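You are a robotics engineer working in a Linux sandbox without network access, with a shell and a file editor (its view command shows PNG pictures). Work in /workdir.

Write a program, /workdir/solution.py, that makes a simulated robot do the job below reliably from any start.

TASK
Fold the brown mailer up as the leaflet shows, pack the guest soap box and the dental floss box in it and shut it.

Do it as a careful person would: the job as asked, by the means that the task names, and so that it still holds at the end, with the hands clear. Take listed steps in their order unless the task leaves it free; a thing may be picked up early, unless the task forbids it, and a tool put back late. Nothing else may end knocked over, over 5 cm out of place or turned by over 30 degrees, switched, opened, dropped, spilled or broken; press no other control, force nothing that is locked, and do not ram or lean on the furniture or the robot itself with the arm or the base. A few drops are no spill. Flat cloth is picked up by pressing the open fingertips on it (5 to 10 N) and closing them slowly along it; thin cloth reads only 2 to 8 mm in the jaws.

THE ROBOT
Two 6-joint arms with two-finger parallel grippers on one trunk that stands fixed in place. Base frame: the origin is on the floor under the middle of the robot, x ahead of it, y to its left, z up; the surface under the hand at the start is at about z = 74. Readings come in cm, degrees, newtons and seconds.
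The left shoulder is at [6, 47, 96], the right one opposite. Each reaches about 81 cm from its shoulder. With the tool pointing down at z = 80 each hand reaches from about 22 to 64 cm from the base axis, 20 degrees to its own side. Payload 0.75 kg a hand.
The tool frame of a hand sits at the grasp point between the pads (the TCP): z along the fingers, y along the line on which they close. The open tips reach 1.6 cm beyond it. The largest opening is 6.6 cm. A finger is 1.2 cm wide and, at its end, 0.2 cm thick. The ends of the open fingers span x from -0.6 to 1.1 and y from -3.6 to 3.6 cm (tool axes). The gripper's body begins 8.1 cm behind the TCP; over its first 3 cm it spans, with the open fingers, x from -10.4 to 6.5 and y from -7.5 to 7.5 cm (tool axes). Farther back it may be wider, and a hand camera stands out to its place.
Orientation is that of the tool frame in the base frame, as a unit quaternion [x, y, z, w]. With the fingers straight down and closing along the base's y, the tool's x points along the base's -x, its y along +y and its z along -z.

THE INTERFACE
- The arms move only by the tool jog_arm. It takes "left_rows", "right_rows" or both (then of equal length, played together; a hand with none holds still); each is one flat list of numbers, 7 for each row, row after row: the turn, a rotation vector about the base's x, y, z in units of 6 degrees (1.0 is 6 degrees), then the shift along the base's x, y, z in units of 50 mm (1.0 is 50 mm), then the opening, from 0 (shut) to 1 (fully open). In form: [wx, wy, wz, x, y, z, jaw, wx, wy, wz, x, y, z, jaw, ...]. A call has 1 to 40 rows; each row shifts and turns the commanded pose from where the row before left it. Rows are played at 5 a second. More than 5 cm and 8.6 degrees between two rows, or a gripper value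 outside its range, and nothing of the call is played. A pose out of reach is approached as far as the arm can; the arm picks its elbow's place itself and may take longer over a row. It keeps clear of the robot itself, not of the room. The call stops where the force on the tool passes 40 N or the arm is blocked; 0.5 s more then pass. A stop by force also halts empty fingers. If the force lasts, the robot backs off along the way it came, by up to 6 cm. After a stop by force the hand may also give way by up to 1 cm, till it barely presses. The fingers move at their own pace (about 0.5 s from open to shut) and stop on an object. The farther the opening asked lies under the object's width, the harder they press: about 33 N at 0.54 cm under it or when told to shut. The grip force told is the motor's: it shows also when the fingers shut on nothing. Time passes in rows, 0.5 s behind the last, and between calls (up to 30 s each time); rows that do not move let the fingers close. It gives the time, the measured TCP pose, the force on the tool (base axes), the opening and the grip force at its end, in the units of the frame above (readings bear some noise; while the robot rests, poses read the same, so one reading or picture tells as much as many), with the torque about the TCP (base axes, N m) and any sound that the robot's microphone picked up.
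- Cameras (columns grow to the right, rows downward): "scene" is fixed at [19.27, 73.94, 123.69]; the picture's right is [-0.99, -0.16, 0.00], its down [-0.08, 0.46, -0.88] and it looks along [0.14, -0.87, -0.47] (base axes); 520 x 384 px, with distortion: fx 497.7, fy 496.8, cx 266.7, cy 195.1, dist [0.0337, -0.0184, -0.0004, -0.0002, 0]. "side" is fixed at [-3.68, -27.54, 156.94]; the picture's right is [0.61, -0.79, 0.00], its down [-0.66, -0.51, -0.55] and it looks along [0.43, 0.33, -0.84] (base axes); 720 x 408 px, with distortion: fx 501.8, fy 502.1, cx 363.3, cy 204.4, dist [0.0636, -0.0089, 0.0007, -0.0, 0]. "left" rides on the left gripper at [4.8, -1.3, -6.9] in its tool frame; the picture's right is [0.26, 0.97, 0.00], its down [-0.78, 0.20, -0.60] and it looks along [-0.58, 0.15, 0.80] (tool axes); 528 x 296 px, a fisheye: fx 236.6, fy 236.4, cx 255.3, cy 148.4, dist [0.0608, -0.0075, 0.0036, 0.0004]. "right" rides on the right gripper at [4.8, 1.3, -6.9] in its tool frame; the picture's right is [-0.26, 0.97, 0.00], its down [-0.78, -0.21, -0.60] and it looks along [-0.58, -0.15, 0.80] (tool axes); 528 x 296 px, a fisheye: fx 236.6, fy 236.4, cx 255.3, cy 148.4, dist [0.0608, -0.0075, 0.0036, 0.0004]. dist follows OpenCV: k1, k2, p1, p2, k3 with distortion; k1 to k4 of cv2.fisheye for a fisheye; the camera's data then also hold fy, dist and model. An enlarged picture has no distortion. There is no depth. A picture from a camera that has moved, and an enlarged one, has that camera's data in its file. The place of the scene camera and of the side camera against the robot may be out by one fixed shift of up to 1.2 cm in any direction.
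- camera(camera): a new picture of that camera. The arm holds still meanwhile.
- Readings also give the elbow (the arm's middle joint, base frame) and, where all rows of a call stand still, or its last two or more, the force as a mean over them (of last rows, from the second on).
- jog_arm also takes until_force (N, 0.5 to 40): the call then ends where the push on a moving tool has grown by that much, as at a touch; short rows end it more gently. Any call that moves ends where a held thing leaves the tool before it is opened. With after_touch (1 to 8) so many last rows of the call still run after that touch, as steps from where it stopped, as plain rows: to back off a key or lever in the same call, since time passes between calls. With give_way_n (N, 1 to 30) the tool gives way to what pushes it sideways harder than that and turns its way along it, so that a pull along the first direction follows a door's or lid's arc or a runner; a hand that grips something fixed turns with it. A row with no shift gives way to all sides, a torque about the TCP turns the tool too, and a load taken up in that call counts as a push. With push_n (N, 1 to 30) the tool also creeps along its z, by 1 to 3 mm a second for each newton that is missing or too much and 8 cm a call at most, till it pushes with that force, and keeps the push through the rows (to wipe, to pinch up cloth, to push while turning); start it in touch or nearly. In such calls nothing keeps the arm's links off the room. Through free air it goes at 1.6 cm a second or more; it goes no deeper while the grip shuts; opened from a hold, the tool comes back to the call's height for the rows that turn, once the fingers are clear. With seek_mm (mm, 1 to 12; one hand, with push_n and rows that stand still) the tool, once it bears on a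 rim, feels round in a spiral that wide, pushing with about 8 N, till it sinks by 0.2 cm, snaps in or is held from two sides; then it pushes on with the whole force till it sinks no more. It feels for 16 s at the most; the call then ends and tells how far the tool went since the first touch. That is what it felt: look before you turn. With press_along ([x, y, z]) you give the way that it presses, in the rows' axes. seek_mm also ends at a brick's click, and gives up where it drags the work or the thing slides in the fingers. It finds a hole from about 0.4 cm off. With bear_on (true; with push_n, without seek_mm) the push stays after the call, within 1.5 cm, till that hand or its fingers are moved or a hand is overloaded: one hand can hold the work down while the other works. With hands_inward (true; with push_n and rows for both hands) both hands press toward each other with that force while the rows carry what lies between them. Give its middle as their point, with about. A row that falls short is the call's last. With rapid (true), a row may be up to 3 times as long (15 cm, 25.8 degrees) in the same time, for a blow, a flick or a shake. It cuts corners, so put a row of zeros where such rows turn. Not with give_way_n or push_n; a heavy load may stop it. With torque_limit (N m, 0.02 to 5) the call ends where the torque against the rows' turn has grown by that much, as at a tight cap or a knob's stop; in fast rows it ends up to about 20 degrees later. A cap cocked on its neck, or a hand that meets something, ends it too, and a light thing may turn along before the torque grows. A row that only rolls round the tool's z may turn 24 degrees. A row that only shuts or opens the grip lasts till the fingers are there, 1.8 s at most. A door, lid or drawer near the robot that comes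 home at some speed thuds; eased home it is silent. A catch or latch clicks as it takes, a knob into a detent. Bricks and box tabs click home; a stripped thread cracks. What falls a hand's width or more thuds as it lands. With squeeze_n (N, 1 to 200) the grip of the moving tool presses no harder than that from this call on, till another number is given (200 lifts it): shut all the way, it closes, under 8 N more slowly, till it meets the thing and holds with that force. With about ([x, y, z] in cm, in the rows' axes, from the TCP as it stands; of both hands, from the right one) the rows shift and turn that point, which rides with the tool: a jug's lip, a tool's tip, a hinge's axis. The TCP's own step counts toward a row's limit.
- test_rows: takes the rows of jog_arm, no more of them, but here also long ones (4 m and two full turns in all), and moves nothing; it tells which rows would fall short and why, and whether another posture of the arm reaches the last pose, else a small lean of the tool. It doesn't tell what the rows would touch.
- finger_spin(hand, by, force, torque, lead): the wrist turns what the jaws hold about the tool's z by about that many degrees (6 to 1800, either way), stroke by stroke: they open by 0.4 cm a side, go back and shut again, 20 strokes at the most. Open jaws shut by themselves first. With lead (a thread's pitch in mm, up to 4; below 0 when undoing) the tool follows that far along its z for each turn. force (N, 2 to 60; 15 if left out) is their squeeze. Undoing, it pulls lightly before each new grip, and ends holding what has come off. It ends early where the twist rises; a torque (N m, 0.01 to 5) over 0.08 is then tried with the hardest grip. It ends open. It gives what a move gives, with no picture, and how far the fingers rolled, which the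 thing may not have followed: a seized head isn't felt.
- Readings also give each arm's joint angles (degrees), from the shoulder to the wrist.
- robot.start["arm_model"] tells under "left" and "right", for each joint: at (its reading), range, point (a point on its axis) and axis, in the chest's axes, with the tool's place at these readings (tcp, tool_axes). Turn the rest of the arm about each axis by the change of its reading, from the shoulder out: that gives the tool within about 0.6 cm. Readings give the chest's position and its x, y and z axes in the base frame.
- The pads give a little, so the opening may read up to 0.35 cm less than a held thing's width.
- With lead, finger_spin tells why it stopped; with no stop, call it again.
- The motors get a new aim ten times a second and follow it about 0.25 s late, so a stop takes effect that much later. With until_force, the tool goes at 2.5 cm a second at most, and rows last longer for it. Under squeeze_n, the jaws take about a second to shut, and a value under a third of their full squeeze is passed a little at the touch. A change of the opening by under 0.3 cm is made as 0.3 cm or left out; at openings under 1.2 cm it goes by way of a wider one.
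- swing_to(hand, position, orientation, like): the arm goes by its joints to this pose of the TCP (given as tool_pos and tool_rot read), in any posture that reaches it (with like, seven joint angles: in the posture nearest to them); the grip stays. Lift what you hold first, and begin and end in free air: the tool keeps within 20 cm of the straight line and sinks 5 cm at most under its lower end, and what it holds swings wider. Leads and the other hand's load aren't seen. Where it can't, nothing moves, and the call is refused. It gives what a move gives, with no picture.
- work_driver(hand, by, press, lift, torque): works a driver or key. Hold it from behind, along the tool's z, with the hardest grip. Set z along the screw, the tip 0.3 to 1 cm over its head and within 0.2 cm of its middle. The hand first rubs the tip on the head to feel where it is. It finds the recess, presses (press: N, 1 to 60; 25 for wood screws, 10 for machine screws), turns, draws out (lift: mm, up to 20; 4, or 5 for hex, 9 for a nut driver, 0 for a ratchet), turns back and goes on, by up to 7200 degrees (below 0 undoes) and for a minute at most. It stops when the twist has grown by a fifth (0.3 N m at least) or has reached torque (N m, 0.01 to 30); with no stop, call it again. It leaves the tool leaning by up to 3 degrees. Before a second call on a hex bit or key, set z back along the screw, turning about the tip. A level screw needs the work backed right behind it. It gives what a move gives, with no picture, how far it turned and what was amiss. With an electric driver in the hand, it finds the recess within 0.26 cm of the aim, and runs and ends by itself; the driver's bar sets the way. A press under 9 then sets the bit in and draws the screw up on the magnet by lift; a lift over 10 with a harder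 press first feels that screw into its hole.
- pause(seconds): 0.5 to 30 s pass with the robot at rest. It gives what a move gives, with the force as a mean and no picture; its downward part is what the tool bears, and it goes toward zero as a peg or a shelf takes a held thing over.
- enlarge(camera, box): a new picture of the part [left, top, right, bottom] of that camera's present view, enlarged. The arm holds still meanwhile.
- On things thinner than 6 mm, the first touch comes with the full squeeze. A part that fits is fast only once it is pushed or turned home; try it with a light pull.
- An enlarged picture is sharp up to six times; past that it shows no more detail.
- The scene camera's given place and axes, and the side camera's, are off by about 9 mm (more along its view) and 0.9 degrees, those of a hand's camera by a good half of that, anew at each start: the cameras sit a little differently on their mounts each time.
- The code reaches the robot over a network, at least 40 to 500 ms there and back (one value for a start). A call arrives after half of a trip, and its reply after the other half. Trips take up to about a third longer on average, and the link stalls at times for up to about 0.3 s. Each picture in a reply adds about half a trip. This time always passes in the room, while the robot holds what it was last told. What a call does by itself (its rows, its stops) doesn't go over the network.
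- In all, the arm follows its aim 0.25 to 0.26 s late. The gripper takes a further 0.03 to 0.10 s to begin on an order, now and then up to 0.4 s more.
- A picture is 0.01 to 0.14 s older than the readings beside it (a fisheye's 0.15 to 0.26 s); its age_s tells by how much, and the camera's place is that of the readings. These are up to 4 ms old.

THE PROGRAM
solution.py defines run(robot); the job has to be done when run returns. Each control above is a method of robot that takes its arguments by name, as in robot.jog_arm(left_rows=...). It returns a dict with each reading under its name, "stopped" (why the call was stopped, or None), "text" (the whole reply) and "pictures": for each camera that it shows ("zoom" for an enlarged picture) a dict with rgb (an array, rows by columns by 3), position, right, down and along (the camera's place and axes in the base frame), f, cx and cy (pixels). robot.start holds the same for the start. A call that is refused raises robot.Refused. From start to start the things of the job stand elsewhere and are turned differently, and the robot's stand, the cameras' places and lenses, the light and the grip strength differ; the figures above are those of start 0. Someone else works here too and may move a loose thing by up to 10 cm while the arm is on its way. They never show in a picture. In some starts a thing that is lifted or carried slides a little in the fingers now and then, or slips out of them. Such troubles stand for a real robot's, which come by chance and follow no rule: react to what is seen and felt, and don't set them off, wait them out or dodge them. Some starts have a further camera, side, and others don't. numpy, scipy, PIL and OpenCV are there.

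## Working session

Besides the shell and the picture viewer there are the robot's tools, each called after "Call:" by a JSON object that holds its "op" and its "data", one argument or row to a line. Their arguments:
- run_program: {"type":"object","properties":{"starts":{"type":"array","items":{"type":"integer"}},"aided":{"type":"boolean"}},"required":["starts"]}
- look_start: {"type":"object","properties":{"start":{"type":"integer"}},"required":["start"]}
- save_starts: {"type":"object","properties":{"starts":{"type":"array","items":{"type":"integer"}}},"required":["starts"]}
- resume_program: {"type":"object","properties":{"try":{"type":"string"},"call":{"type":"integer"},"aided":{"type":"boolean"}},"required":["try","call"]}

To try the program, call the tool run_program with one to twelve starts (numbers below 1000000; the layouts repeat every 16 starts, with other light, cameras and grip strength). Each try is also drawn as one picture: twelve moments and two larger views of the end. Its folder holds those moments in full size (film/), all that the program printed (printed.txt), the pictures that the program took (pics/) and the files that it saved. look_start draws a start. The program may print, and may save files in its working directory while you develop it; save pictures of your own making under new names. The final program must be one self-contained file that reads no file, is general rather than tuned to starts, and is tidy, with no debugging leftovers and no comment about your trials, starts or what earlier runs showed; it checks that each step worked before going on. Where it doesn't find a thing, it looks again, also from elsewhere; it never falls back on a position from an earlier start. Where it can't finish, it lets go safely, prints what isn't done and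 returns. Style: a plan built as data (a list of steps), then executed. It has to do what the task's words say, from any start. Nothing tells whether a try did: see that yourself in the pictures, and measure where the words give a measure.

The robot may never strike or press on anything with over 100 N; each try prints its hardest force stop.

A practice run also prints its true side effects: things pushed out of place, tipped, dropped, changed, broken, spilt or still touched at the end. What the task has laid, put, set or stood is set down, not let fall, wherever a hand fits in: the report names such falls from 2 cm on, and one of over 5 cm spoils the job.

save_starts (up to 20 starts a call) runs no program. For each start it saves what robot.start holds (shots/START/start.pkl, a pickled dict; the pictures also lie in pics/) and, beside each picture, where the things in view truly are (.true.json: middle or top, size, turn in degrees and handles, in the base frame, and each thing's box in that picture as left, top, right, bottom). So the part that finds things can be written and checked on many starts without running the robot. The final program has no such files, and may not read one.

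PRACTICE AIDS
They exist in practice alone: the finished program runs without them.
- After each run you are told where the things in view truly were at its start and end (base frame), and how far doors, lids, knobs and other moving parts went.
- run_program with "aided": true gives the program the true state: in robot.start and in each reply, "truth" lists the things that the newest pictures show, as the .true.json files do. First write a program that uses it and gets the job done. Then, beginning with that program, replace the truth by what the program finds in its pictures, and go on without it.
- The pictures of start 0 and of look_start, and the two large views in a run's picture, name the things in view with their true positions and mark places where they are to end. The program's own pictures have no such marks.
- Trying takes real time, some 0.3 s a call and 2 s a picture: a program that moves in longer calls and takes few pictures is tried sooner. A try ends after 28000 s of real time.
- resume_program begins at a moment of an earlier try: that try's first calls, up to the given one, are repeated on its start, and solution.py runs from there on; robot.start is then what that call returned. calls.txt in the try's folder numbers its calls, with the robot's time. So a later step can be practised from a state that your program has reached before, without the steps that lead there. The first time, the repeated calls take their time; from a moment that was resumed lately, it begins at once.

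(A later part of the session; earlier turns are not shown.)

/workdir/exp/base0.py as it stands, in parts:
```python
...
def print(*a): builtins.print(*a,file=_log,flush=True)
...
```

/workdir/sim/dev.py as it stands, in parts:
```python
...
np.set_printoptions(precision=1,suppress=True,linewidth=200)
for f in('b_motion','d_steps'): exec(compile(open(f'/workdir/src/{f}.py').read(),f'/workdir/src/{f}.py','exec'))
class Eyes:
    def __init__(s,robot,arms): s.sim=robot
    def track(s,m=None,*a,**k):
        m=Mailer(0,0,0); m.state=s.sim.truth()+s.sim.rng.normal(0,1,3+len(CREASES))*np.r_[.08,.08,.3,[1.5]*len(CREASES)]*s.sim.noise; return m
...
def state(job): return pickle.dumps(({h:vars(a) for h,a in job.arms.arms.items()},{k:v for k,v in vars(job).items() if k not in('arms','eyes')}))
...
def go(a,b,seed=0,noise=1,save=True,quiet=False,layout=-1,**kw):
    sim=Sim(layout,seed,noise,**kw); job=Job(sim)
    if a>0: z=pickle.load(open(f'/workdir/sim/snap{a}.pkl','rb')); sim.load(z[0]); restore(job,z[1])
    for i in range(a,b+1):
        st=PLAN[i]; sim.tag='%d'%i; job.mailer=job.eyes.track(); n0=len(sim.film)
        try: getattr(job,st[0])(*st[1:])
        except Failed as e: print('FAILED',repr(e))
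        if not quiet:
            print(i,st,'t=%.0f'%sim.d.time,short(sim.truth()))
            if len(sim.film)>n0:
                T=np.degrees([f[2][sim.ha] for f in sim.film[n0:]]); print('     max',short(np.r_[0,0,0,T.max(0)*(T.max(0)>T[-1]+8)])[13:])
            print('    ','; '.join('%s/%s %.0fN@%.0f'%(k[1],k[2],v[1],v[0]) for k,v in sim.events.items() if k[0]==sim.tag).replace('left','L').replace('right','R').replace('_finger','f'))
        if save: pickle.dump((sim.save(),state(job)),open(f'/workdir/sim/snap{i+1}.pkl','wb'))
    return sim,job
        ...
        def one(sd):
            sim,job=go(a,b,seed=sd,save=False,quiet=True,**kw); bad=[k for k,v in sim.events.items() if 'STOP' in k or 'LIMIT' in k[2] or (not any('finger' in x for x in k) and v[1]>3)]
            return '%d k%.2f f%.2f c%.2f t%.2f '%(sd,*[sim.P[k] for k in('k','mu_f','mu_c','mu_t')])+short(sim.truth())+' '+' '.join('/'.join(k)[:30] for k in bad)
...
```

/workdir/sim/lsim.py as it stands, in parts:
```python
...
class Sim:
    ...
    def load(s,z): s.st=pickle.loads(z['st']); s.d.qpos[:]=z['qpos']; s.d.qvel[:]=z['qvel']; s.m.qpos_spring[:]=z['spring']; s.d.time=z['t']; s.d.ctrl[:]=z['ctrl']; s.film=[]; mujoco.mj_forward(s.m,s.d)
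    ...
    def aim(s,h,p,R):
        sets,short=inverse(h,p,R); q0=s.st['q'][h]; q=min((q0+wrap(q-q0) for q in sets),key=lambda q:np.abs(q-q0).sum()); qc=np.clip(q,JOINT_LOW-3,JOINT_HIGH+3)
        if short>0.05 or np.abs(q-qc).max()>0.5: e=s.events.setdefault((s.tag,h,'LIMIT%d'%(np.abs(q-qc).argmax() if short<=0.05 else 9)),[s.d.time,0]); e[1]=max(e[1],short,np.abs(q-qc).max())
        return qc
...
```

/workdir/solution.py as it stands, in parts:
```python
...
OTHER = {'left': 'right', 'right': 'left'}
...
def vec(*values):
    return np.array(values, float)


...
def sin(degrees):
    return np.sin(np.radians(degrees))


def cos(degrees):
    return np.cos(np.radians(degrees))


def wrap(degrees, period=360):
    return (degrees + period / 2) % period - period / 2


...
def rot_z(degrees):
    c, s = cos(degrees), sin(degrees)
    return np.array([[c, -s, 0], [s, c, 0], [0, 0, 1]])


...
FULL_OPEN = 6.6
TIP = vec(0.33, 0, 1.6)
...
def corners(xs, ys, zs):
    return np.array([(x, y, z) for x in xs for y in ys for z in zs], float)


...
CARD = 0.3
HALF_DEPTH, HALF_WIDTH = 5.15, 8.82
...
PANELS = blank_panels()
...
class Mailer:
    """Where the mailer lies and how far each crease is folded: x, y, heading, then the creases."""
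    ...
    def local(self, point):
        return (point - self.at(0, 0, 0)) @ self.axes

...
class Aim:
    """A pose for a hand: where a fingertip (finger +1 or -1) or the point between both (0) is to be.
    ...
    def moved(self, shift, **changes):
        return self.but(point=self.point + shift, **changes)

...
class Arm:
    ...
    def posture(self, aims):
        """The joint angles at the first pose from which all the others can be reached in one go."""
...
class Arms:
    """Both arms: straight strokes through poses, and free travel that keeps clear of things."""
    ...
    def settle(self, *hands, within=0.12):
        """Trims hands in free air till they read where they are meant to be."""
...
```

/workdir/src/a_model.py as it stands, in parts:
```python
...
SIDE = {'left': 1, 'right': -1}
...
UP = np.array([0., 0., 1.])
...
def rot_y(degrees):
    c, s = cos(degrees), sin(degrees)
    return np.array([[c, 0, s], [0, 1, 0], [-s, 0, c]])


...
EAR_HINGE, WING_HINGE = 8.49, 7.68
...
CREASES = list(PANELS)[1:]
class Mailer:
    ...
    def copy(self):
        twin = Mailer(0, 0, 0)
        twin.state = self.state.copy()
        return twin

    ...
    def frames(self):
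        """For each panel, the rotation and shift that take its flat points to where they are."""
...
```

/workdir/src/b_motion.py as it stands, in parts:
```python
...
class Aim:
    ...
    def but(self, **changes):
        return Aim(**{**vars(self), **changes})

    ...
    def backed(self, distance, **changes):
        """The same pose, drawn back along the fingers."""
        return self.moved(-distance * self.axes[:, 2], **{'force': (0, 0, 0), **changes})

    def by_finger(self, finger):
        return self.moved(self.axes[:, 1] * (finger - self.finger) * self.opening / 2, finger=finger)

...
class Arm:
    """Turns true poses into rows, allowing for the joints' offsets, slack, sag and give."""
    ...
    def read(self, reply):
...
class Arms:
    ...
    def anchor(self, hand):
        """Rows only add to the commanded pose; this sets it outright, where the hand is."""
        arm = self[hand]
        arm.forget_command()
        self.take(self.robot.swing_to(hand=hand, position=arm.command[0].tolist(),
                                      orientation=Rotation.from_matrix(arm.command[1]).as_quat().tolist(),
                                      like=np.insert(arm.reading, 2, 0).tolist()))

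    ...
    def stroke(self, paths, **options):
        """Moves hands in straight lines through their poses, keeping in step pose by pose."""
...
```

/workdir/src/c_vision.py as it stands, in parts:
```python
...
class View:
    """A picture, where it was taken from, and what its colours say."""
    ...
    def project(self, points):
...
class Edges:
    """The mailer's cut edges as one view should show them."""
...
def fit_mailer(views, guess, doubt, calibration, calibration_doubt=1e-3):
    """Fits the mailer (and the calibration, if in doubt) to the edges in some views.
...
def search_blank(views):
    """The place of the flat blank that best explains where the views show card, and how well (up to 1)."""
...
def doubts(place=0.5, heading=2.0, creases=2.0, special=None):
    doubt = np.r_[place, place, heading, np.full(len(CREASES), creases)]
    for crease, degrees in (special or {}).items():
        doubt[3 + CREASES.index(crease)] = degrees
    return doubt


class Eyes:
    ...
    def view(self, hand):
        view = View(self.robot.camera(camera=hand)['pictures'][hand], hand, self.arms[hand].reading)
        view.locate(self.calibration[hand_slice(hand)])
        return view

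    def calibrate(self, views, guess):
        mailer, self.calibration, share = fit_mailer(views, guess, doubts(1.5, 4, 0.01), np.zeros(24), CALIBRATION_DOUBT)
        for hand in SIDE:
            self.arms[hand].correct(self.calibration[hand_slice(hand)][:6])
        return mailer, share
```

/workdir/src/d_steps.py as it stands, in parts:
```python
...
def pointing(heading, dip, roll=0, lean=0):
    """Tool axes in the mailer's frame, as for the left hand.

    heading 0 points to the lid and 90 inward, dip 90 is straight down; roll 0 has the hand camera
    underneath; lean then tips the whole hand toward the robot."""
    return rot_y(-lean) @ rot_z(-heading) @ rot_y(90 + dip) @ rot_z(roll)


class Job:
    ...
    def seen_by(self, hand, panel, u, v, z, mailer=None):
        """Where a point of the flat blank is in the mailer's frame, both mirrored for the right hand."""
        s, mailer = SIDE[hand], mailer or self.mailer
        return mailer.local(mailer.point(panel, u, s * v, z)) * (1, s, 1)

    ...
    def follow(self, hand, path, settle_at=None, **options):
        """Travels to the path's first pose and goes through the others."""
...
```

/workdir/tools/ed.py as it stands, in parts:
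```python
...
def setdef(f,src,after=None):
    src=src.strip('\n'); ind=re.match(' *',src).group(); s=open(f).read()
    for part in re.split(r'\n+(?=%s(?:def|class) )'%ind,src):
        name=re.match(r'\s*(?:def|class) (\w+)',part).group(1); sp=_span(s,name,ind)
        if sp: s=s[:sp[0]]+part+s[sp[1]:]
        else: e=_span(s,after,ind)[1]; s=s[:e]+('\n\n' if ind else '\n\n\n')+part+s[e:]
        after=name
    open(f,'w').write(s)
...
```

```bash
cd /workdir && export OMP_NUM_THREADS=1 && tools/e <<'EOF'
setdef(D,'''
    def roll_side(self, hand):
        def at(v, z, dip, opening, **more):
            axes = pointing(90, dip, -90) @ rot_y(-np.interp(v, (10, 18), (25, 5)))
            return self.aim(hand, (-0.8, v, z), axes, opening, -1, **{'pace': 1, **more})

        edge = self.seen_by(hand, hand + ' inner', 0, 20.85, 0)
        path = [at(24, 4, 38, 0), at(22.5, np.clip(edge[2] - 1.5, 0.7, 2), 38, 0), at(18, 1.5, 38, 0), at(17.3, 3.4, 38, 1),
                at(15.5, 5.8, 38, 3), at(13, 7.3, 38, 4.4), at(10.5, 7.9, 38, 4.7), at(8.3, 7.8, 38, 4.8),
                at(5.5, 7.8, 42, 5.2), at(4.9, 6.3, 60, 4.7), at(5.2, 4.5, 78, 3.9), at(6, 3, 90, 3)]
        pinch = path[-1].by_finger(SIDE[hand])
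        path += [pinch.but(opening=0.95, rows=6), at(8.35, 3, 90, 0.3, rows=2), at(8.35, 3, 90, 0.3, rows=3)]
        self.follow(hand, path)
        self.arms.stroke({hand: [at(7.2, 3, 90, 2.6, rows=3), at(7.2, 3, 90, 2.6).backed(6), at(12, 10, 75, 2.6, pace=3)]})

    def hold_side(self, hand):
        grip = self.aim(hand, (-0.8, EAR_HINGE, 3.2), pointing(90, 88, -90, 25), 3)
        self.follow(hand, [grip.backed(6), grip, grip.but(opening=0, rows=3), grip.but(opening=0, force=-4 * UP, rows=3)], 1)
''')
EOF
python3 sim/dev.py 16 16 | grep -v "max  $"
cat > tools/v.py <<'EOF'
import pickle,sys,time,glob
for f in('a_model','b_motion','c_vision','d_steps'): exec(compile(open(f'/workdir/src/{f}.py').read(),f'/workdir/src/{f}.py','exec'))
np.set_printoptions(precision=2,suppress=True,linewidth=200)
def short(t): return 'M %.2f %.2f %.1f | '%tuple(t[:3])+' '.join('%s=%.0f'%(''.join(w[0] for w in n.split()) if ' ' in n else n,a) for n,a in zip(CREASES,t[3:]) if abs(a)>2.5)
def overlay(view,m,k=1):
    im=cv2.resize(view.picture['rgb'],None,fx=k,fy=k).copy(); e=Edges(view,m.frames())
    for p in e.pixels: cv2.circle(im,tuple(((p+.5)*k*4-2).round().astype(int)),3,(0,255,255),-1,cv2.LINE_AA,2)
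    return im
def sheet(ims,cols=3):
    ims=list(ims)
    while len(ims)%cols: ims.append(ims[0]*0)
    cv2.imwrite('/workdir/view/a.png',np.vstack([np.hstack(ims[i:i+cols]) for i in range(0,len(ims),cols)])[...,::-1])
EOF
cat > /tmp/t.py <<'EOF'
exec(open('/workdir/tools/v.py').read())
for run in('013_start12','013_start23'):
    d=pickle.load(open(f'/workdir/runs/{run}/data.pkl','rb')); d=[x for x in d if x.get('pics') and 'left' in x['pics']]
    t=time.time()
    views=[View(x['pics'][h],h,Arm(h,x['r']).reading) for x in d[:8] for h in SIDE]
    m,sc=search_blank(views[:4]); print(m.state[:3],sc,d[1]['M'],time.time()-t)
    m,c,sh=fit_mailer(views,m,doubts(1.5,4,0.01),np.zeros(24),CALIBRATION_DOUBT); print(m.state[:3],sh,time.time()-t); print(c.reshape(2,12))
sheet([overlay(v,m) for v in views[2:14:2]+views[3:9:2]])
EOF
python3 /tmp/t.py
```

```text
16 ('roll_side', 'left') t=238 M 40.6 -0.6 -6 | front=79 back=78 lbe=82 lfe=82 lw=3 lo=51 lt=38 li=64 rbe=82 rfe=82
     max  lbe=97 lfe=92 lo=90 lt=68 li=119
     front/Rf 73N@223; L inner/Lf 19N@226; L outer/Lf 17N@231; L top/Lf 3N@237Traceback (most recent call last):
  File "/tmp/t.py", line 5, in <module>
    views=[View(x['pics'][h],h,Arm(h,x['r']).reading) for x in d[:8] for h in SIDE]
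           ~~~~^^^^^^^^^^^^^^^^^^^^^^^^^^^^^^^^^^^^^^
  File "/workdir/src/c_vision.py", line 67, in __init__
    red, green, blue = np.moveaxis(cv2.GaussianBlur(picture['rgb'].astype(np.float32), (0, 0), 0.8) + 4, 2, 0)
                       ~~~~~~~~~~~^^^^^^^^^^^^^^^^^^^^^^^^^^^^^^^^^^^^^^^^^^^^^^^^^^^^^^^^^^^^^^^^^^^^^^^^^^^^
    source = normalize_axis_tuple(source, a.ndim, 'source')
    axis = tuple(normalize_axis_index(ax, ndim, argname) for ax in axis)
    axis = tuple(normalize_axis_index(ax, ndim, argname) for ax in axis)
                 ~~~~~~~~~~~~~~~~~~~~^^^^^^^^^^^^^^^^^^^
numpy.exceptions.AxisError: source: axis 2 is out of bounds for array of dimension 2
```

View /workdir/view/a.png

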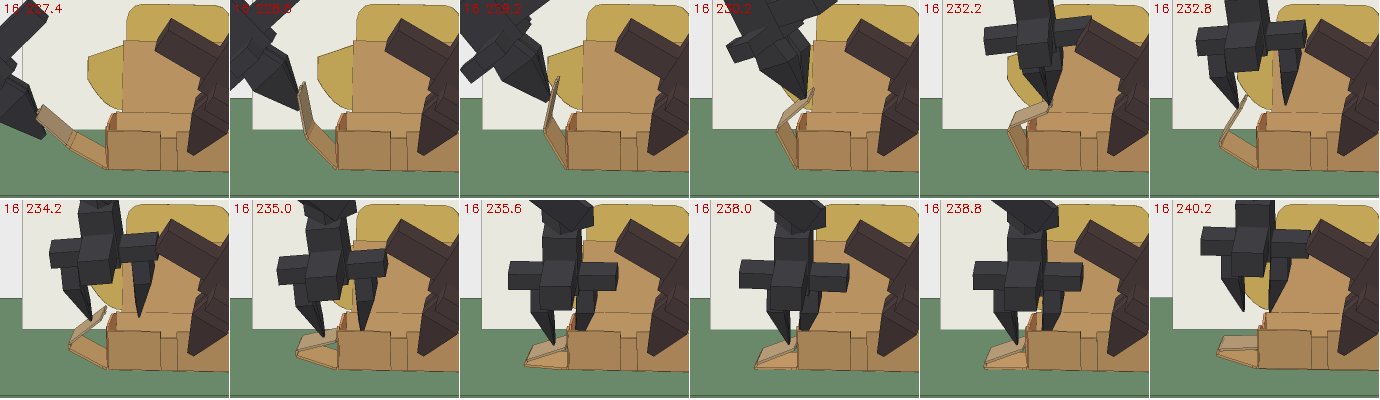

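```bash
cd /workdir && python3 - <<'EOF'
import json,glob
for f in sorted(glob.glob('shots/12/pics/*.true.json'))[:4]:
    t=json.load(open(f)); t=t['things'] if isinstance(t,dict) else t
    print(f,[x['name'].replace('brown mailer ','') for x in t])
print([x for x in t if x['name'] in('brown mailer','guest soap box','brown mailer lid')])
EOF
head -5 runs/014_start12/calls.txt | cut -c1-200; sed -n 60,100p exp/base0.py
```

```text
shots/12/pics/000_left.true.json ['brown mailer', 'guest soap box', 'inside', 'dental floss box', 'right outer wall', 'right back ear', 'right wall top', 'right inner wall', 'right front ear', 'back wall', 'right lid wing', 'left wall top', 'left outer wall', 'left inner wall', 'left back ear', 'front wall']
shots/12/pics/000_right.true.json ['brown mailer', 'guest soap box', 'inside', 'dental floss box', 'right outer wall', 'right back ear', 'right wall top', 'right inner wall', 'right front ear', 'back wall', 'right lid wing', 'left wall top', 'left outer wall', 'left inner wall', 'left back ear', 'front wall']
shots/12/pics/000_scene.true.json ['brown mailer', 'guest soap box', 'inside', 'dental floss box', 'right outer wall', 'right back ear', 'right wall top', 'right inner wall', 'right front ear', 'back wall', 'right lid wing', 'left wall top', 'left outer wall', 'left inner wall', 'left back ear', 'front wall']
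shots/12/pics/000_side.true.json ['brown mailer', 'guest soap box', 'inside', 'dental floss box', 'right outer wall', 'right back ear', 'right wall top', 'right inner wall', 'right front ear', 'back wall', 'right lid wing', 'left wall top', 'left outer wall', 'left inner wall', 'left back ear', 'front wall']
[{'name': 'brown mailer', 'centre': [34.1, -6.1, 74.1], 'size': [17.6, 10.3, 0.3], 'yaw': -87.0, 'tilt': 0, 'foot_top_z': [74.0, 74.3], 'box': [344, 173, 410, 243]}, {'name': 'guest soap box', 'centre': [43.4, 26.5, 74.9], 'size': [6.8, 4.4, 1.8], 'yaw': -142.0, 'tilt': 0, 'foot_top_z': [74.0, 75.8], 'box': [252, 314, 301, 357]}]
1 3.3 s jog_arm
2 4.2 s jog_arm
3 5.1 s jog_arm
4 6.0 s jog_arm
5 6.9 s jog_arm
        for l in s.r['text'].split('\n'):
            if not l.startswith(('left_','right_','left j','right j','chest','clock','stop')): print('  TXT',l)
        return s.r
    def show(s,h,tag=''):
        p,R=s.pose(h); c,C=s.cmd[h]
        print(tag,h[0],'t=%.1f'%s.r['clock'],'p',p,'e',p-c,'r',np.degrees(Rot.from_matrix(R@C.T).as_rotvec()).round(1),'F',s.r[h+'_wrist_force'],'w',s.r[h+'_grip_width'],'q',s.r[h+'_joint angles'])
    def cam(s,c):
        r=s.robot.camera(camera=c); s.note(r); p=r['pictures'][c]
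        if c in('scene','side'): s.cams[c]=p
        return p
    def zoom(s,c,P,half):
        if c not in s.cams: s.cam(c)
        p=s.cams[c]; H,W=p['rgb'].shape[:2]; u,v=project(p,P); k=half*p['f']/np.linalg.norm(np.asarray(P)-p['position'])
        a=min(k*W/H,W/2); k=a*H/W; u=np.clip(u,a,W-a); v=np.clip(v,k,H-k)
        r=s.robot.enlarge(camera=c,box=[int(u-a),int(v-k),int(u+a),int(v+k)]); s.last=s.note(r)
        return r['pictures']['zoom']
    def angles(s,tag=''):
        m=s.th.get('brown mailer',{})
        print(tag,'M',m.get('centre'),m.get('yaw'),m.get('tilt'),{''.join(w[0] for w in k.split()):v['now'] for k,v in s.th.items() if 'now' in v and abs(v['now'])>0.5})
import builtins
_log=open('log.txt','w')
def print(*a): builtins.print(*a,file=_log,flush=True)
def mframe(b):
    m=b.th['brown mailer']; a=np.radians(m['yaw']+90)
    R=Rot.from_rotvec([0,0,a]).as_matrix(); o=np.array([*m['centre'][:2],74.0])
    return o,R
TIP=np.array([0,0,1.6])
class X:
    def __init__(s,robot):
        s.b=Bot(robot); s.o,s.M=mframe(s.b); s.t={'left':TIP,'right':TIP}
    def W(s,h,p,R,j=None,n=1): return (s.o+s.M@np.array(p,float)-s.M@R@s.t[h],s.M@R,j,n)
    def go(s,left=None,right=None,**kw):
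        return s.b.go(**{h:[s.W(h,*w) for w in v] for h,v in(('left',left),('right',right)) if v},**kw)
    def tip(s,h): p,R=s.b.pose(h); return s.M.T@(p+R@s.t[h]-s.o)
    def sh(s,h,t):
        b=s.b; print(t,h[0],'tip',s.tip(h),'cmd',s.M.T@(b.cmd[h][0]+b.cmd[h][1]@s.t[h]-s.o),'F',b.r[h+'_wrist_force'],'w',b.r[h+'_grip_width'])
    def look(s,t,P=(0,0,3),half=14,c='scene'):
        s.b.zoom(c,s.o+s.M@np.array(P,float),half); s.b.angles(t)
    def hand(s,h,t,half=None):
        if half:
            p0=s.b.robot.start['pictures'][h]; R0=Rot.from_quat(s.b.robot.start[h+'_tool_rot']).as_matrix()
```

```bash
cd /workdir && export OMP_NUM_THREADS=1 && cat > src/d_steps.py <<'EOF'


# ---------------------------------------------------------------- the steps

def pointing(heading, dip, roll=0, lean=0):
    """Tool axes in the mailer's frame, as for the left hand.

    heading 0 points to the lid and 90 inward, dip 90 is straight down; roll 0 has the hand camera
    underneath; lean then tips the whole hand toward the robot."""
    return rot_y(-lean) @ rot_z(-heading) @ rot_y(90 + dip) @ rot_z(roll)


LOOKOUTS = {'walls': (pointing(70, 80, -8), (0, 5, 2), 27), 'lid': (pointing(75, 62, -8), (2, 0, 10), 29)}


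class Job:
    def __init__(self, robot):
        self.arms = Arms(robot)
        self.eyes = Eyes(robot, self.arms)
        self.mailer = None
        self.holds = {}

    # -------- helpers

    def aim(self, hand, point, axes, opening, finger=0, force=(0, 0, 0), mailer=None, **more):
        """A pose given in the mailer's frame as for the left hand, mirrored for the right one."""
        mailer = mailer or self.mailer
        s, frame = SIDE[hand], mailer.axes
        mirror = np.diag([1, s, 1])
        return Aim(mailer.at(*mirror @ point), frame @ mirror @ axes @ mirror, opening, s * finger,
                   frame @ mirror @ force, **more)

    def seen_by(self, hand, panel, u, v, z, mailer=None):
        """Where a point of the flat blank is in the mailer's frame, both mirrored for the right hand."""
        s, mailer = SIDE[hand], mailer or self.mailer
        return mailer.local(mailer.point(panel, u, s * v, z)) * (1, s, 1)

    def obstacles(self):
        frames = self.mailer.frames()
        points = np.vstack([PANEL_POINTS[name] @ axes.T + shift for name, (axes, shift) in frames.items()])
        return np.c_[points, np.full(len(points), 0.3)]

    def travel(self, paths):
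        self.arms.travel(paths, self.obstacles())

    def follow(self, hand, path, settle_at=None, **options):
        """Travels to the path's first pose and goes through the others."""
        self.travel({hand: path})
        if settle_at is not None:
            if settle_at:
                self.arms.stroke({hand: path[1:settle_at + 1]})
            self.arms.settle(hand)
        rest = path[(settle_at or 0) + 1:]
        if rest:
            self.arms.stroke({hand: rest}, **options)

    def sight(self, hand, axes, target, distance, mailer=None):
        """The pose from which a hand's camera sees a place in the mailer's frame over its fingertips."""
        camera = vec(*target) - axes @ CLEAR_SIGHT * distance
        return self.aim(hand, camera + axes @ (TIP - (4.8, -1.3, -6.9)), axes, FULL_OPEN, mailer=mailer)

    def views_from(self, axes, target, distance, mailer=None):
        self.travel({hand: [self.sight(hand, axes, target, distance, mailer)] for hand in SIDE if hand not in self.holds})
        self.arms.wait(0.5)
        return [self.eyes.view(hand) for hand in SIDE]

    def stand_by(self, *hands):
        self.travel({hand: [self.sight(hand, *LOOKOUTS['walls'])] for hand in hands})

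    def look(self, lookout='walls'):
        self.mailer = self.eyes.track(self.views_from(*LOOKOUTS[lookout]), self.mailer)

    def survey(self):
        for hand in SIDE:
            self.arms.anchor(hand)
        first = [View(picture) for picture in self.arms.robot.start['pictures'].values()]
        self.mailer = Mailer(34, 0, 0)
        views = self.views_from(pointing(90, 90), (2, 0, 0), 40)
        self.mailer, match = search_blank(first + views)
        x, y, _ = self.mailer.at(4, 0, 0)
        middle = Mailer(np.clip(x, 34, 42), np.clip(y, -7, 7), 0)
        for axes, target, distance in [(pointing(90, 72, 65), (-3, 6, 0), 21), (pointing(90, 88), (0, 7, 0), 19),
                                       (pointing(100, 55, -20), (2, 0, 5), 22), (pointing(100, 50, -90), (9, 5, 0), 22),
                                       (pointing(90, 75, -70), (5, 7, 0), 22), (pointing(30, 75, -50), (4, 12, 0), 22)]:
            views += self.views_from(axes, target, distance, middle)
        self.mailer, share = self.eyes.calibrate(views, self.mailer)

    # -------- holding the mailer

    def hold(self, hand, how, *where):
        """Has one hand hold the mailer, and the other stand by."""
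        if self.holds != {hand: (how, where)}:
            self.let_go()
            self.stand_by(OTHER[hand])
            self.follow(hand, getattr(self, how)(hand, *where), 1)
            self.holds = {hand: (how, where)}

    def let_go(self):
        for hand in self.holds:
            free = self.arms[hand].aim.but(force=(0, 0, 0), rows=3)
            free = free.moved(0.8 * UP) if self.holds[hand][0] == 'pin' else free.but(opening=3)
            self.arms.stroke({hand: [free, free.backed(6, pace=3, rows=1).moved(2 * UP)]})
        self.holds = {}

    def pin(self, hand, u, v, dip, roll=0, lean=0, force=20):
        """Presses the card down at one place."""
        axes = pointing(90, dip, roll, lean)
        on = self.aim(hand, (u, v, CARD + 0.5 * abs(axes[2, 0])), axes, 0)
        return [on.backed(4).moved(3 * UP), on.moved(0.8 * UP), on.but(force=-force * UP, rows=4)]

    def clamp(self, hand, wall):
        if wall == 'front':
            point = self.seen_by(hand, 'front', -HALF_DEPTH - 3.4, 3.6, CARD / 2)
            grip = self.aim(hand, point, pointing(90, 54, 0, 90 - self.mailer['front']), 3)
        else:
            grip = self.aim(hand, (-0.8, EAR_HINGE, 3.2), pointing(90, 88, -90, 25), 3)
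        return [grip.backed(6), grip, grip.but(opening=0, rows=3), grip.but(opening=0, force=-4 * UP, rows=3)]

    def drag(self, x, y, heading):
        self.let_go()
        self.look()
        paths = {}
        for hand in SIDE:
            on = self.aim(hand, (-1, 14, CARD + 0.2), pointing(90, 62), 0)
            paths[hand] = [on.moved(3 * UP), on.moved(0.8 * UP), on.but(force=-6 * UP, rows=3)]
        start, shape = self.mailer.state[:3], self.mailer.copy()
        for part in np.linspace(0.25, 1, 4):
            shape.state[:3] = start + part * (vec(x, y, heading) - start)
            for hand in SIDE:
                paths[hand].append(self.aim(hand, (-1, 14, CARD + 0.2), pointing(90, 62), 0, force=-6 * UP,
                                            mailer=shape, pace=1))
        for path in paths.values():
            path += [path[-1].moved(UP, force=(0, 0, 0), rows=3), path[-1].moved(4 * UP, force=(0, 0, 0), pace=3)]
        self.travel(paths)
        self.mailer = shape
        self.arms.stroke({hand: path[1:] for hand, path in paths.items()})

    # -------- folding

    def flick(self, hand, hinge, out, length, posture, angle=50):
        """Lifts a flap off the table by a fingertip pushed on its edge, and lets it spring back part way.

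        posture gives the tool's axes for each angle of the flap."""
        def at(radius, degrees, lift=0.0, push=0.0, **more):
            along, axes = vec(*out, 0) * cos(degrees) + UP * sin(degrees), posture(degrees)
            point = vec(*hinge, lift + 0.5 * abs(axes[2, 0])) + radius * along
            return self.aim(hand, point, axes, 5.5, 1, -push * along, **more)

        path = [at(length + 0.9, 0, 3), at(length + 0.8, 0, 0.9), at(length + 0.7, 0, -0.45, rows=3),
                at(length - 0.8, 0, -0.3, rows=4)]
        path += [at(length - 0.1, a, 0, 7 - a / 12, pace=0.4) for a in np.linspace(angle / 6, angle, 6)]
        path += [path[-1].but(rows=5), at(length + 1.2, angle - 15, 0.3)]
        self.follow(hand, path, 1)

    def flick_back(self, hand):
        self.hold(OTHER[hand], 'pin', -2, -3, 37)
        self.look()
        self.flick(hand, (HALF_DEPTH, 9.9), (1, 0), 5.5, lambda a: pointing(90, 62, 0, a / 2 - 12), angle=62)
        self.arms.stroke({hand: [self.arms[hand].aim.moved(self.mailer.axes @ (1, 8 * SIDE[hand], 0), pace=2)]})
        self.mailer['back'] = self.mailer[hand + ' back ear'] = 16

    def raise_back(self, hand):
        self.hold(OTHER[hand], 'pin', -3.4, 7.2, 37, 0, 0, 24)
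        self.look()
        start = self.mailer['back']

        def at(angle, v=7.4, behind=0.15, **more):
            point = vec(HALF_DEPTH, v, CARD / 2) + rot_y(-angle) @ (4.6, 0, -behind)
            point[2] = max(point[2], 0.6)
            axes = pointing(90, np.interp(angle, (20, 50, 100, 140), (31, 27, 27, 32)),
                            np.interp(angle, (15, 90, 140), (-90, -10, 15)))
            return self.aim(hand, point, axes, 6.6, 1, **more)

        path = [at(0, 16).moved(3 * UP), at(0, 13.5), at(0, 10), at(start + 5, pace=1)]
        path += [at(angle, pace=0.7) for angle in np.linspace(start + 15, 125, 8)]
        path += [at(149, force=(-1, 0, -6), rows=5)]
        self.follow(hand, path, 1)
        self.arms.wait(9)
        self.arms.stroke({hand: [at(angle) for angle in (125, 100, 80, 60)] + [at(60, 17, pace=3)]})
        self.mailer['back'] = 80

    def flick_front(self, hand):
        self.hold(OTHER[hand], 'pin', 1.6, 7.2, 37)
        self.look()
        self.flick(hand, (-HALF_DEPTH, -2.8), (-1, 0), 5.75, lambda a: pointing(0, 70, -90))
        self.mailer['front'] = 22

    def raise_front(self, hand):
        self.hold(OTHER[hand], 'pin', 1.6, 7.2, 37)
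        self.look()
        start = self.mailer['front']

        def at(angle, radius=4.4, behind=0.15, **more):
            point = vec(-HALF_DEPTH, -2.6, CARD / 2) + rot_y(angle) @ (-radius, 0, -behind)
            point[2] = max(point[2], 0.45)
            axes = pointing(10, np.interp(angle, (20, 80), (70, 58)), -90)
            return self.aim(hand, point, axes, np.interp(angle, (60, 110), (6.6, 0)), 1, **more)

        path = [at(0, 7).moved(3 * UP), at(0, 6.7), at(0, 5)]
        path += [at(angle, pace=0.7) for angle in np.linspace(start + 5, 125, 8)]
        path += [at(148, force=(3, 0, -8), rows=5)]
        self.follow(hand, path, 1)
        self.arms.wait(9)
        self.arms.stroke({hand: [at(angle) for angle in (125, 100, 80)] + [at(65, 8, pace=3)]})
        self.mailer['front'] = 82

    def fold_ear(self, hand, wall):
        self.hold(OTHER[hand], 'pin', 0.3, 2.5, 70, 60, 12, 14)
        self.look()
        s = 1 if wall == 'back' else -1
        ear, shape = f'{hand} {wall} ear', self.mailer.copy()

        def at(angle, opening=0.0, behind=0.15, **more):
            shape[ear] = angle
            point = self.seen_by(hand, ear, s * 8.4, EAR_HINGE + 3.2, CARD / 2 - behind, shape)
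            return self.aim(hand, point, pointing(90, 27), opening, -s, **{'pace': 0.8, **more})

        start = min(self.mailer[ear], 60)
        path = [at(start, behind=2).backed(4), at(start, behind=2, pace=1.5)]
        path += [at(angle) for angle in np.linspace(start + 10, 80, 4)]
        path += [at(80, 5.2, rows=3), at(100, 5.2), at(120, 4.6), at(135, 3.8), at(141, 2.2, rows=4)]
        self.follow(hand, path)
        self.arms.wait(6)
        self.arms.stroke({hand: [at(135, 4.2, rows=2), at(110, 5.2), at(80, 5.2), at(70, 5.2).backed(4, pace=2)]})
        self.mailer[ear] = 83

    def flick_side(self, hand, *hold):
        self.hold(OTHER[hand], *hold)
        self.look()
        self.flick(hand, (-2.6, 15), (0, 1), 5.85, lambda a: pointing(90, 72, -90))
        self.mailer[hand + ' inner'] = 20

    def roll_side(self, hand, *hold):
        self.hold(OTHER[hand], *hold)
        self.look()

        def at(v, z, dip, opening, **more):
            axes = pointing(90, dip, -90) @ rot_y(-np.interp(v, (10, 18), (25, 5)))
            return self.aim(hand, (-0.8, v, z), axes, opening, -1, **{'pace': 1, **more})

        edge = self.seen_by(hand, hand + ' inner', 0, 20.85, 0)
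        path = [at(24, 4, 38, 0), at(22.5, np.clip(edge[2] - 1.5, 0.7, 2), 38, 0), at(18, 1.5, 38, 0), at(17.3, 3.4, 38, 1),
                at(15.5, 5.8, 38, 3), at(13, 7.3, 38, 4.4), at(10.5, 7.9, 38, 4.7), at(8.3, 7.8, 38, 4.8),
                at(5.5, 7.8, 42, 5.2), at(4.9, 6.3, 60, 4.7), at(5.2, 4.5, 78, 3.9), at(6, 3, 90, 3)]
        pinch = path[-1].by_finger(SIDE[hand])
        path += [pinch.but(opening=0.95, rows=6), at(8.35, 3, 90, 0.3, rows=2), at(8.35, 3, 90, 0.3, rows=3)]
        self.follow(hand, path)
        self.arms.wait(2)
        self.arms.stroke({hand: [at(7.2, 3, 90, 2.6, rows=3), at(7.2, 3, 90, 2.6).backed(6), at(12, 10, 75, 2.6, pace=3)]})
        for name in ('outer', 'top', 'inner'):
            self.mailer[f'{hand} {name}'] = 90


def panel_points(outline, gap=1.5):
    """Points spread over a panel."""
    low, high = outline.min(0), outline.max(0)
    grid = corners(*[np.linspace(a, b, int((b - a) / gap) + 2) for a, b in zip(low, high)], (CARD / 2,))
    inside = [cv2.pointPolygonTest(outline.astype(np.float32), tuple(p[:2]), True) > -0.2 for p in grid]
    return np.vstack([grid[inside], np.c_[outline, np.full(len(outline), CARD / 2)]])


PANEL_POINTS = {name: panel_points(panel['outline']) for name, panel in PANELS.items()}

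PLAN = [('survey',), ('drag', 33, -2, 0), ('flick_back', 'left'), ('raise_back', 'left'), ('drag', 40.5, 0, 0),
        ('flick_front', 'left'), ('raise_front', 'left'),
        ('fold_ear', 'right', 'front'), ('fold_ear', 'right', 'back'), ('fold_ear', 'left', 'front'), ('fold_ear', 'left', 'back'),
        ('flick_side', 'left', 'clamp', 'front'), ('roll_side', 'left', 'clamp', 'front'),
        ('flick_side', 'right', 'clamp', 'side'), ('roll_side', 'right', 'clamp', 'side')]
EOF
tools/e <<'EOF'
setdef(V,'''
    def track(self, views, guess):
        return fit_mailer(views, guess, doubts(0.6, 3, 5), self.calibration)[0]
''',after='calibrate')
sub('sim/dev.py',"    def track(s,m=None","    def view(s,h): return None\n    def track(s,m=None")
sub('sim/dev.py',"job.mailer=job.eyes.track(); n0","n0")
sub('sim/dev.py',"def short(t)","Job.survey=lambda s:setattr(s,'mailer',s.eyes.track())\ndef short(t)")
sub('sim/dev.py',"; print('     max',short(np.r_[0,0,0,T.max(0)*(T.max(0)>T[-1]+8)])[13:])","; print('     max',short(np.r_[0,0,0,T.max(0)*(T.max(0)>T[-1]+8)])[13:],end=' |')")
EOF
cat > exp/real.py <<'EOF'


# ======== practice harness
import pickle,base64,time,traceback
np.set_printoptions(precision=2,suppress=True,linewidth=200)
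_log=open('log.txt','w')
def log(*a): print(*a,file=_log,flush=True)
def ab(n): return ''.join(w[0] for w in n.split()) if ' ' in n else n
def short(t,ref=None,lim=2.5): return 'M %.1f %.1f %.1f | '%tuple(t[:3])+' '.join('%s=%.0f'%(ab(n),a) for i,(n,a) in enumerate(zip(CREASES,t[3:])) if abs(a-(0 if ref is None else ref[3+i]))>lim)
NAMES={'back wall':'back','front wall':'front','lid':'lid','tuck flap':'tuck',**{f'{s} {a}':f'{s} {b}' for s in SIDE for a,b in(('outer wall','outer'),('wall top','top'),('inner wall','inner'),('back ear','back ear'),('front ear','front ear'),('lid wing','wing'))}}
class Spy:
    def __init__(s,robot): s.robot=robot; s.n=0; s.start=robot.start; s.Refused=robot.Refused; s.true=Mailer(0,0,0); s.things={}; s.scene=robot.start.get('pictures',{}).get('scene'); s.t=0; s.fresh=set(); s.note(robot.start); s.shown=s.true.state*0
    def note(s,r):
        t=r.get('truth') or []; s.t=r.get('clock',s.t)
        for x in (t['things'] if isinstance(t,dict) else t):
            n=x['name'].replace('brown mailer ',''); s.things[n]=x
            if n=='brown mailer': s.true.state[:3]=(*x['centre'][:2],wrap(x['yaw']+90))
            if n in NAMES and 'now' in x: s.true[NAMES[n]]=x['now']; s.fresh.add(NAMES[n])
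    def __getattr__(s,name):
        def f(**k):
            r=getattr(s.robot,name)(**k); s.n+=1; s.note(r)
            if r.get('stopped'): log('   STOP call',s.n,r['stopped'])
            if name not in('camera','enlarge'):
                for l in r['text'].split('\n'):
                    if l and not l.startswith(('left_','right_','left j','right j','chest','clock','stop')): log('   TXT call',s.n,l[:200])
            return r
        return f
    def zoom(s,P,half):
        p=s.scene; H,W=p['rgb'].shape[:2]; u,v=View(p).project(P); k=half*p['f']/np.linalg.norm(P-p['position'])
        a=min(k*W/H,W/2); k=a*H/W; u=np.clip(u,a,W-a); v=np.clip(v,k,H-k)
        return s.enlarge(camera='scene',box=[int(u-a),int(v-k),int(u+a),int(v+k)])
    def peek(s,tag,wide=True):
        if not s.things: return
        if wide: s.fresh=set(); s.zoom(s.true.at(0,0,7),14)
        if 'left front ear' not in s.fresh and 40<s.true['front'] and s.true['left inner']<60: s.zoom(s.true.point('left front ear',-9,9),1.5)
        if not {'lid','tuck','left wing'}<=s.fresh and s.true['back']>40: s.zoom(s.true.point('lid',20,7),2.5)
        m=s.things['brown mailer']
        log('  ',tag,'c%d'%s.n,short(s.true.state,s.shown),'tilt %s'%m['tilt'] if m['tilt'] else ''); s.shown=np.where(np.abs(s.true.state-s.shown)>2.5,s.true.state,s.shown)
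def run(robot):
    spy=Spy(robot); job=Job(spy); eyes=job.eyes; record=[]; step=[0]
    if STATE:
        A,J,E,S=pickle.loads(base64.b64decode(STATE))
        for h in SIDE: vars(job.arms[h]).update(A[h]); job.arms[h].read(robot.start)
        vars(job).update(J); vars(eyes).update(E); vars(spy).update(S)
    def keep(kind,views,**k): record.append(dict(kind=kind,step=step[0],call=spy.n,views=[(v.picture,v.hand,v.reading) for v in views],true=spy.true.state.copy(),things=dict(spy.things),cal=eyes.calibration.copy(),**k))
    track0,cal0,wait0=eyes.track,eyes.calibrate,job.arms.wait
    def track(views,guess,*a,**k):
        t=time.time(); m=track0(views,guess,*a,**k); t=time.time()-t; spy.peek('look',False); spy.fresh=set(); keep('track',views,guess=guess.state.copy(),args=(a,k),got=m.state.copy())
        log('      err' if spy.things else '      saw',short(m.state-spy.true.state,lim=5))
        if USE_TRUTH and spy.things:
            far=np.abs(m.state-spy.true.state)>np.r_[.3,.3,1.5,[0]*len(CREASES)]; far[:3]=far[:3].any(); m.state=np.where(far,spy.true.state,m.state)
        return m
    def calibrate(views,guess,*a,**k):
        out=cal0(views,guess,*a,**k); keep('cal',views,guess=guess.state.copy()); log('   cal',guess.state[:3],out[0].state[:3],spy.true.state[:3],out[1:]); log(eyes.calibration.reshape(2,12)); return out
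    def wait(t):
        wait0(t)
        if t>=1: spy.peek('wait')
    eyes.track,eyes.calibrate,job.arms.wait=track,calibrate,wait
    try:
        for i in range(FIRST,LAST+1):
            st=PLAN[i]; step[0]=i; log(i,st,'t=%.0f call %d'%(spy.t,spy.n))
            getattr(job,st[0])(*st[1:]); wait0(0.5)
            pickle.dump(({h:vars(a) for h,a in job.arms.arms.items()},{k:v for k,v in vars(job).items() if k not in('arms','eyes','mailer')}|{'_m':job.mailer.state},{k:v for k,v in vars(eyes).items() if k not in('robot','arms','track','calibrate')},dict(n=spy.n,scene={**spy.scene,'rgb':None},_shape=spy.scene['rgb'].shape,_t=spy.true.state)),open('state%d.pkl'%(i+1),'wb'))
        spy.peek('end')
    except Exception: log(traceback.format_exc())
    pickle.dump(record,open('views.pkl','wb'))
EOF
python3 - <<'EOF'
s=open('/workdir/exp/real.py').read()
s=s.replace("vars(eyes).update(E); vars(spy).update(S)","vars(eyes).update(E); vars(spy).update(S)\n        job.mailer=Mailer(0,0,0); job.mailer.state=job._m; spy.true.state=spy._t; spy.scene['rgb']=np.zeros(spy._shape,np.uint8); spy.camera(camera='scene')")
open('/workdir/exp/real.py','w').write(s)
EOF
cat > tools/mk.py <<'EOF'
# mk.py FIRST LAST [run-folder to resume from] [truth=0]
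import sys,base64,pickle,glob
a=[x for x in sys.argv[1:] if '=' not in x]; kw=dict(x.split('=') for x in sys.argv[1:] if '=' in x)
src=''.join(open(f).read() for f in sorted(glob.glob('/workdir/src/[a-d]_*.py'))); state=''
if len(a)>2:
    d=glob.glob(f'/workdir/runs/{a[2]}*')[0]; b=open(f'{d}/state{a[0]}.pkl','rb').read(); state=base64.b64encode(b).decode(); print('resume',d.split('/')[-1],'call',pickle.loads(b)[3]['n'])
extra=open(kw['extra']).read() if 'extra' in kw else ''
open('/workdir/solution.py','w').write(src+f'\nFIRST,LAST,USE_TRUTH,STATE={a[0]},{a[1]},{kw.get("truth",1)},{state!r}\n'+open('/workdir/exp/real.py').read()+extra)
EOF
python3 sim/dev.py 0 12; python3 tools/mk.py 0 14
```

```text
0 ('survey',) t=1 M 33.0 -0.0 0 | 
     Traceback (most recent call last):
  File "/workdir/sim/dev.py", line 59, in <module>
    sim,job=go(a,b,save=kw.pop('save','seed' not in kw),**kw)
            ~~^^^^^^^^^^^^^^^^^^^^^^^^^^^^^^^^^^^^^^^^^^^^^^^
  File "/workdir/sim/dev.py", line 25, in go
    try: getattr(job,st[0])(*st[1:])
         ~~~~~~~~~~~~~~~~~~^^^^^^^^^
  File "/workdir/src/d_steps.py", line 121, in drag
    self.look()
    ~~~~~~~~~^^
  File "/workdir/src/d_steps.py", line 71, in look
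    self.mailer = self.eyes.track(self.views_from(*LOOKOUTS[lookout]), self.mailer)
                                  ~~~~~~~~~~~~~~~^^^^^^^^^^^^^^^^^^^^
  File "/workdir/src/d_steps.py", line 63, in views_from
    self.travel({hand: [self.sight(hand, axes, target, distance, mailer)] for hand in SIDE if hand not in self.holds})
                        ~~~~~~~~~~^^^^^^^^^^^^^^^^^^^^^^^^^^^^^^^^^^^^^^
  File "/workdir/src/d_steps.py", line 59, in sight
    camera = vec(*target) - axes @ CLEAR_SIGHT * distance
                                   ^^^^^^^^^^^
NameError: name 'CLEAR_SIGHT' is not defined
```

```bash
cd /workdir && export OMP_NUM_THREADS=1 && sed -i "s/for f in('b_motion','d_steps')/for f in('b_motion','c_vision','d_steps')/" sim/dev.py && python3 sim/dev.py 0 12
```

```text
0 ('survey',) t=1 M 33.0 -0.0 0 | 
     
1 ('drag', 33, -2, 0) t=10 M 33.1 -1.9 -1 | lt=5
     max   |     L outer/Lf 10N@7; R outer/Rf 8N@7
2 ('flick_back', 'left') t=32 M 33.1 -1.8 -0 | back=16 lid=-5 lbe=12 lt=4
     max  back=49 lbe=25 |     bottom/Rf 12N@16; L wing/Lf 6N@24; Lf/world 9N@24; L back ear/Lf 5N@25
3 ('raise_back', 'left') t=66 M 32.6 -1.6 3 | back=79 lid=4 lbe=15 lt=4
     max  back=135 lbe=31 |     bottom/Rf 15N@32; L back ear/Lf 2N@48; L wing/Lf 4N@49; back/Lf 10N@50; R wing/Rf 1N@53
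4 ('drag', 40.5, 0, 0) t=79 M 40.0 -0.1 0 | back=79 lid=3 lbe=15 lt=4
     max   |     bottom/Rf 13N@66; L top/Lf 8N@76; R outer/Rf 13N@76; L outer/Lf 10N@76
5 ('flick_front', 'left') t=104 M 40.3 0.0 -2 | front=23 back=78 lid=3 lbe=16 lt=4
     max  front=44 |     bottom/Rf 14N@86; Lf/world 13N@97; front/Lf 7N@98
6 ('raise_front', 'left') t=133 M 40.9 -0.1 -5 | front=81 back=78 lid=3 lbe=16 lt=4
     max  front=139 |     bottom/Rf 14N@104; front/Lf 56N@117
7 ('fold_ear', 'right', 'front') t=170 M 41.2 0.1 -3 | front=81 back=78 lid=3 lbe=16 lt=4 rfe=83
     max  rfe=140 |     bottom/Rf 12N@133; front/Lf 10N@147; bottom/Lf 22N@149; R front ear/Rf 20N@157; front/Rf 26N@161
8 ('fold_ear', 'right', 'back') t=192 M 41.2 0.1 -3 | front=81 back=78 lid=3 lbe=16 lt=4 rbe=83 rfe=83
     max  back=87 rbe=140 |     bottom/Lf 15N@170; front/Lf 0N@177; R back ear/Rf 17N@179; back/Rf 15N@183; R wing/Rf 0N@183
9 ('fold_ear', 'left', 'front') t=225 M 41.1 0.3 -3 | front=81 back=78 lid=3 lbe=16 lfe=83 lt=4 rbe=82 rfe=82
     max  lfe=140 |     bottom/Lf 15N@192; front/Lf 11N@192; bottom/Rf 19N@205; L front ear/Lf 11N@212
10 ('fold_ear', 'left', 'back') t=246 M 41.2 0.2 -3 | front=82 back=77 lid=3 lbe=83 lfe=83 lw=4 lt=4 rbe=82 rfe=82
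     max  lbe=140 |     bottom/Rf 18N@225; L back ear/Lf 16N@233; L wing/Lf 0N@236; back/Lf 15N@237
11 ('flick_side', 'left', 'clamp', 'front') t=275 M 40.7 -0.2 -2 | front=83 back=79 lid=3 lbe=82 lfe=82 lw=3 lt=12 li=11 rbe=82 rfe=82
     max  lt=22 li=21 |     bottom/Rf 17N@246; front/Rf 75N@258; Lf/world 30N@268; L inner/Lf 6N@269
12 ('roll_side', 'left', 'clamp', 'front') t=299 M 40.2 -0.5 -2 | front=83 back=77 lbe=82 lfe=82 lw=3 lo=51 lt=44 li=63 rbe=82 rfe=82 ro=3
     max  lfe=92 lo=90 lt=76 li=116 |     front/Rf 83N@275; L inner/Lf 49N@285; L outer/Lf 44N@287; R front ear/Rf 14N@290; L_hand/tuck 0N@295
```

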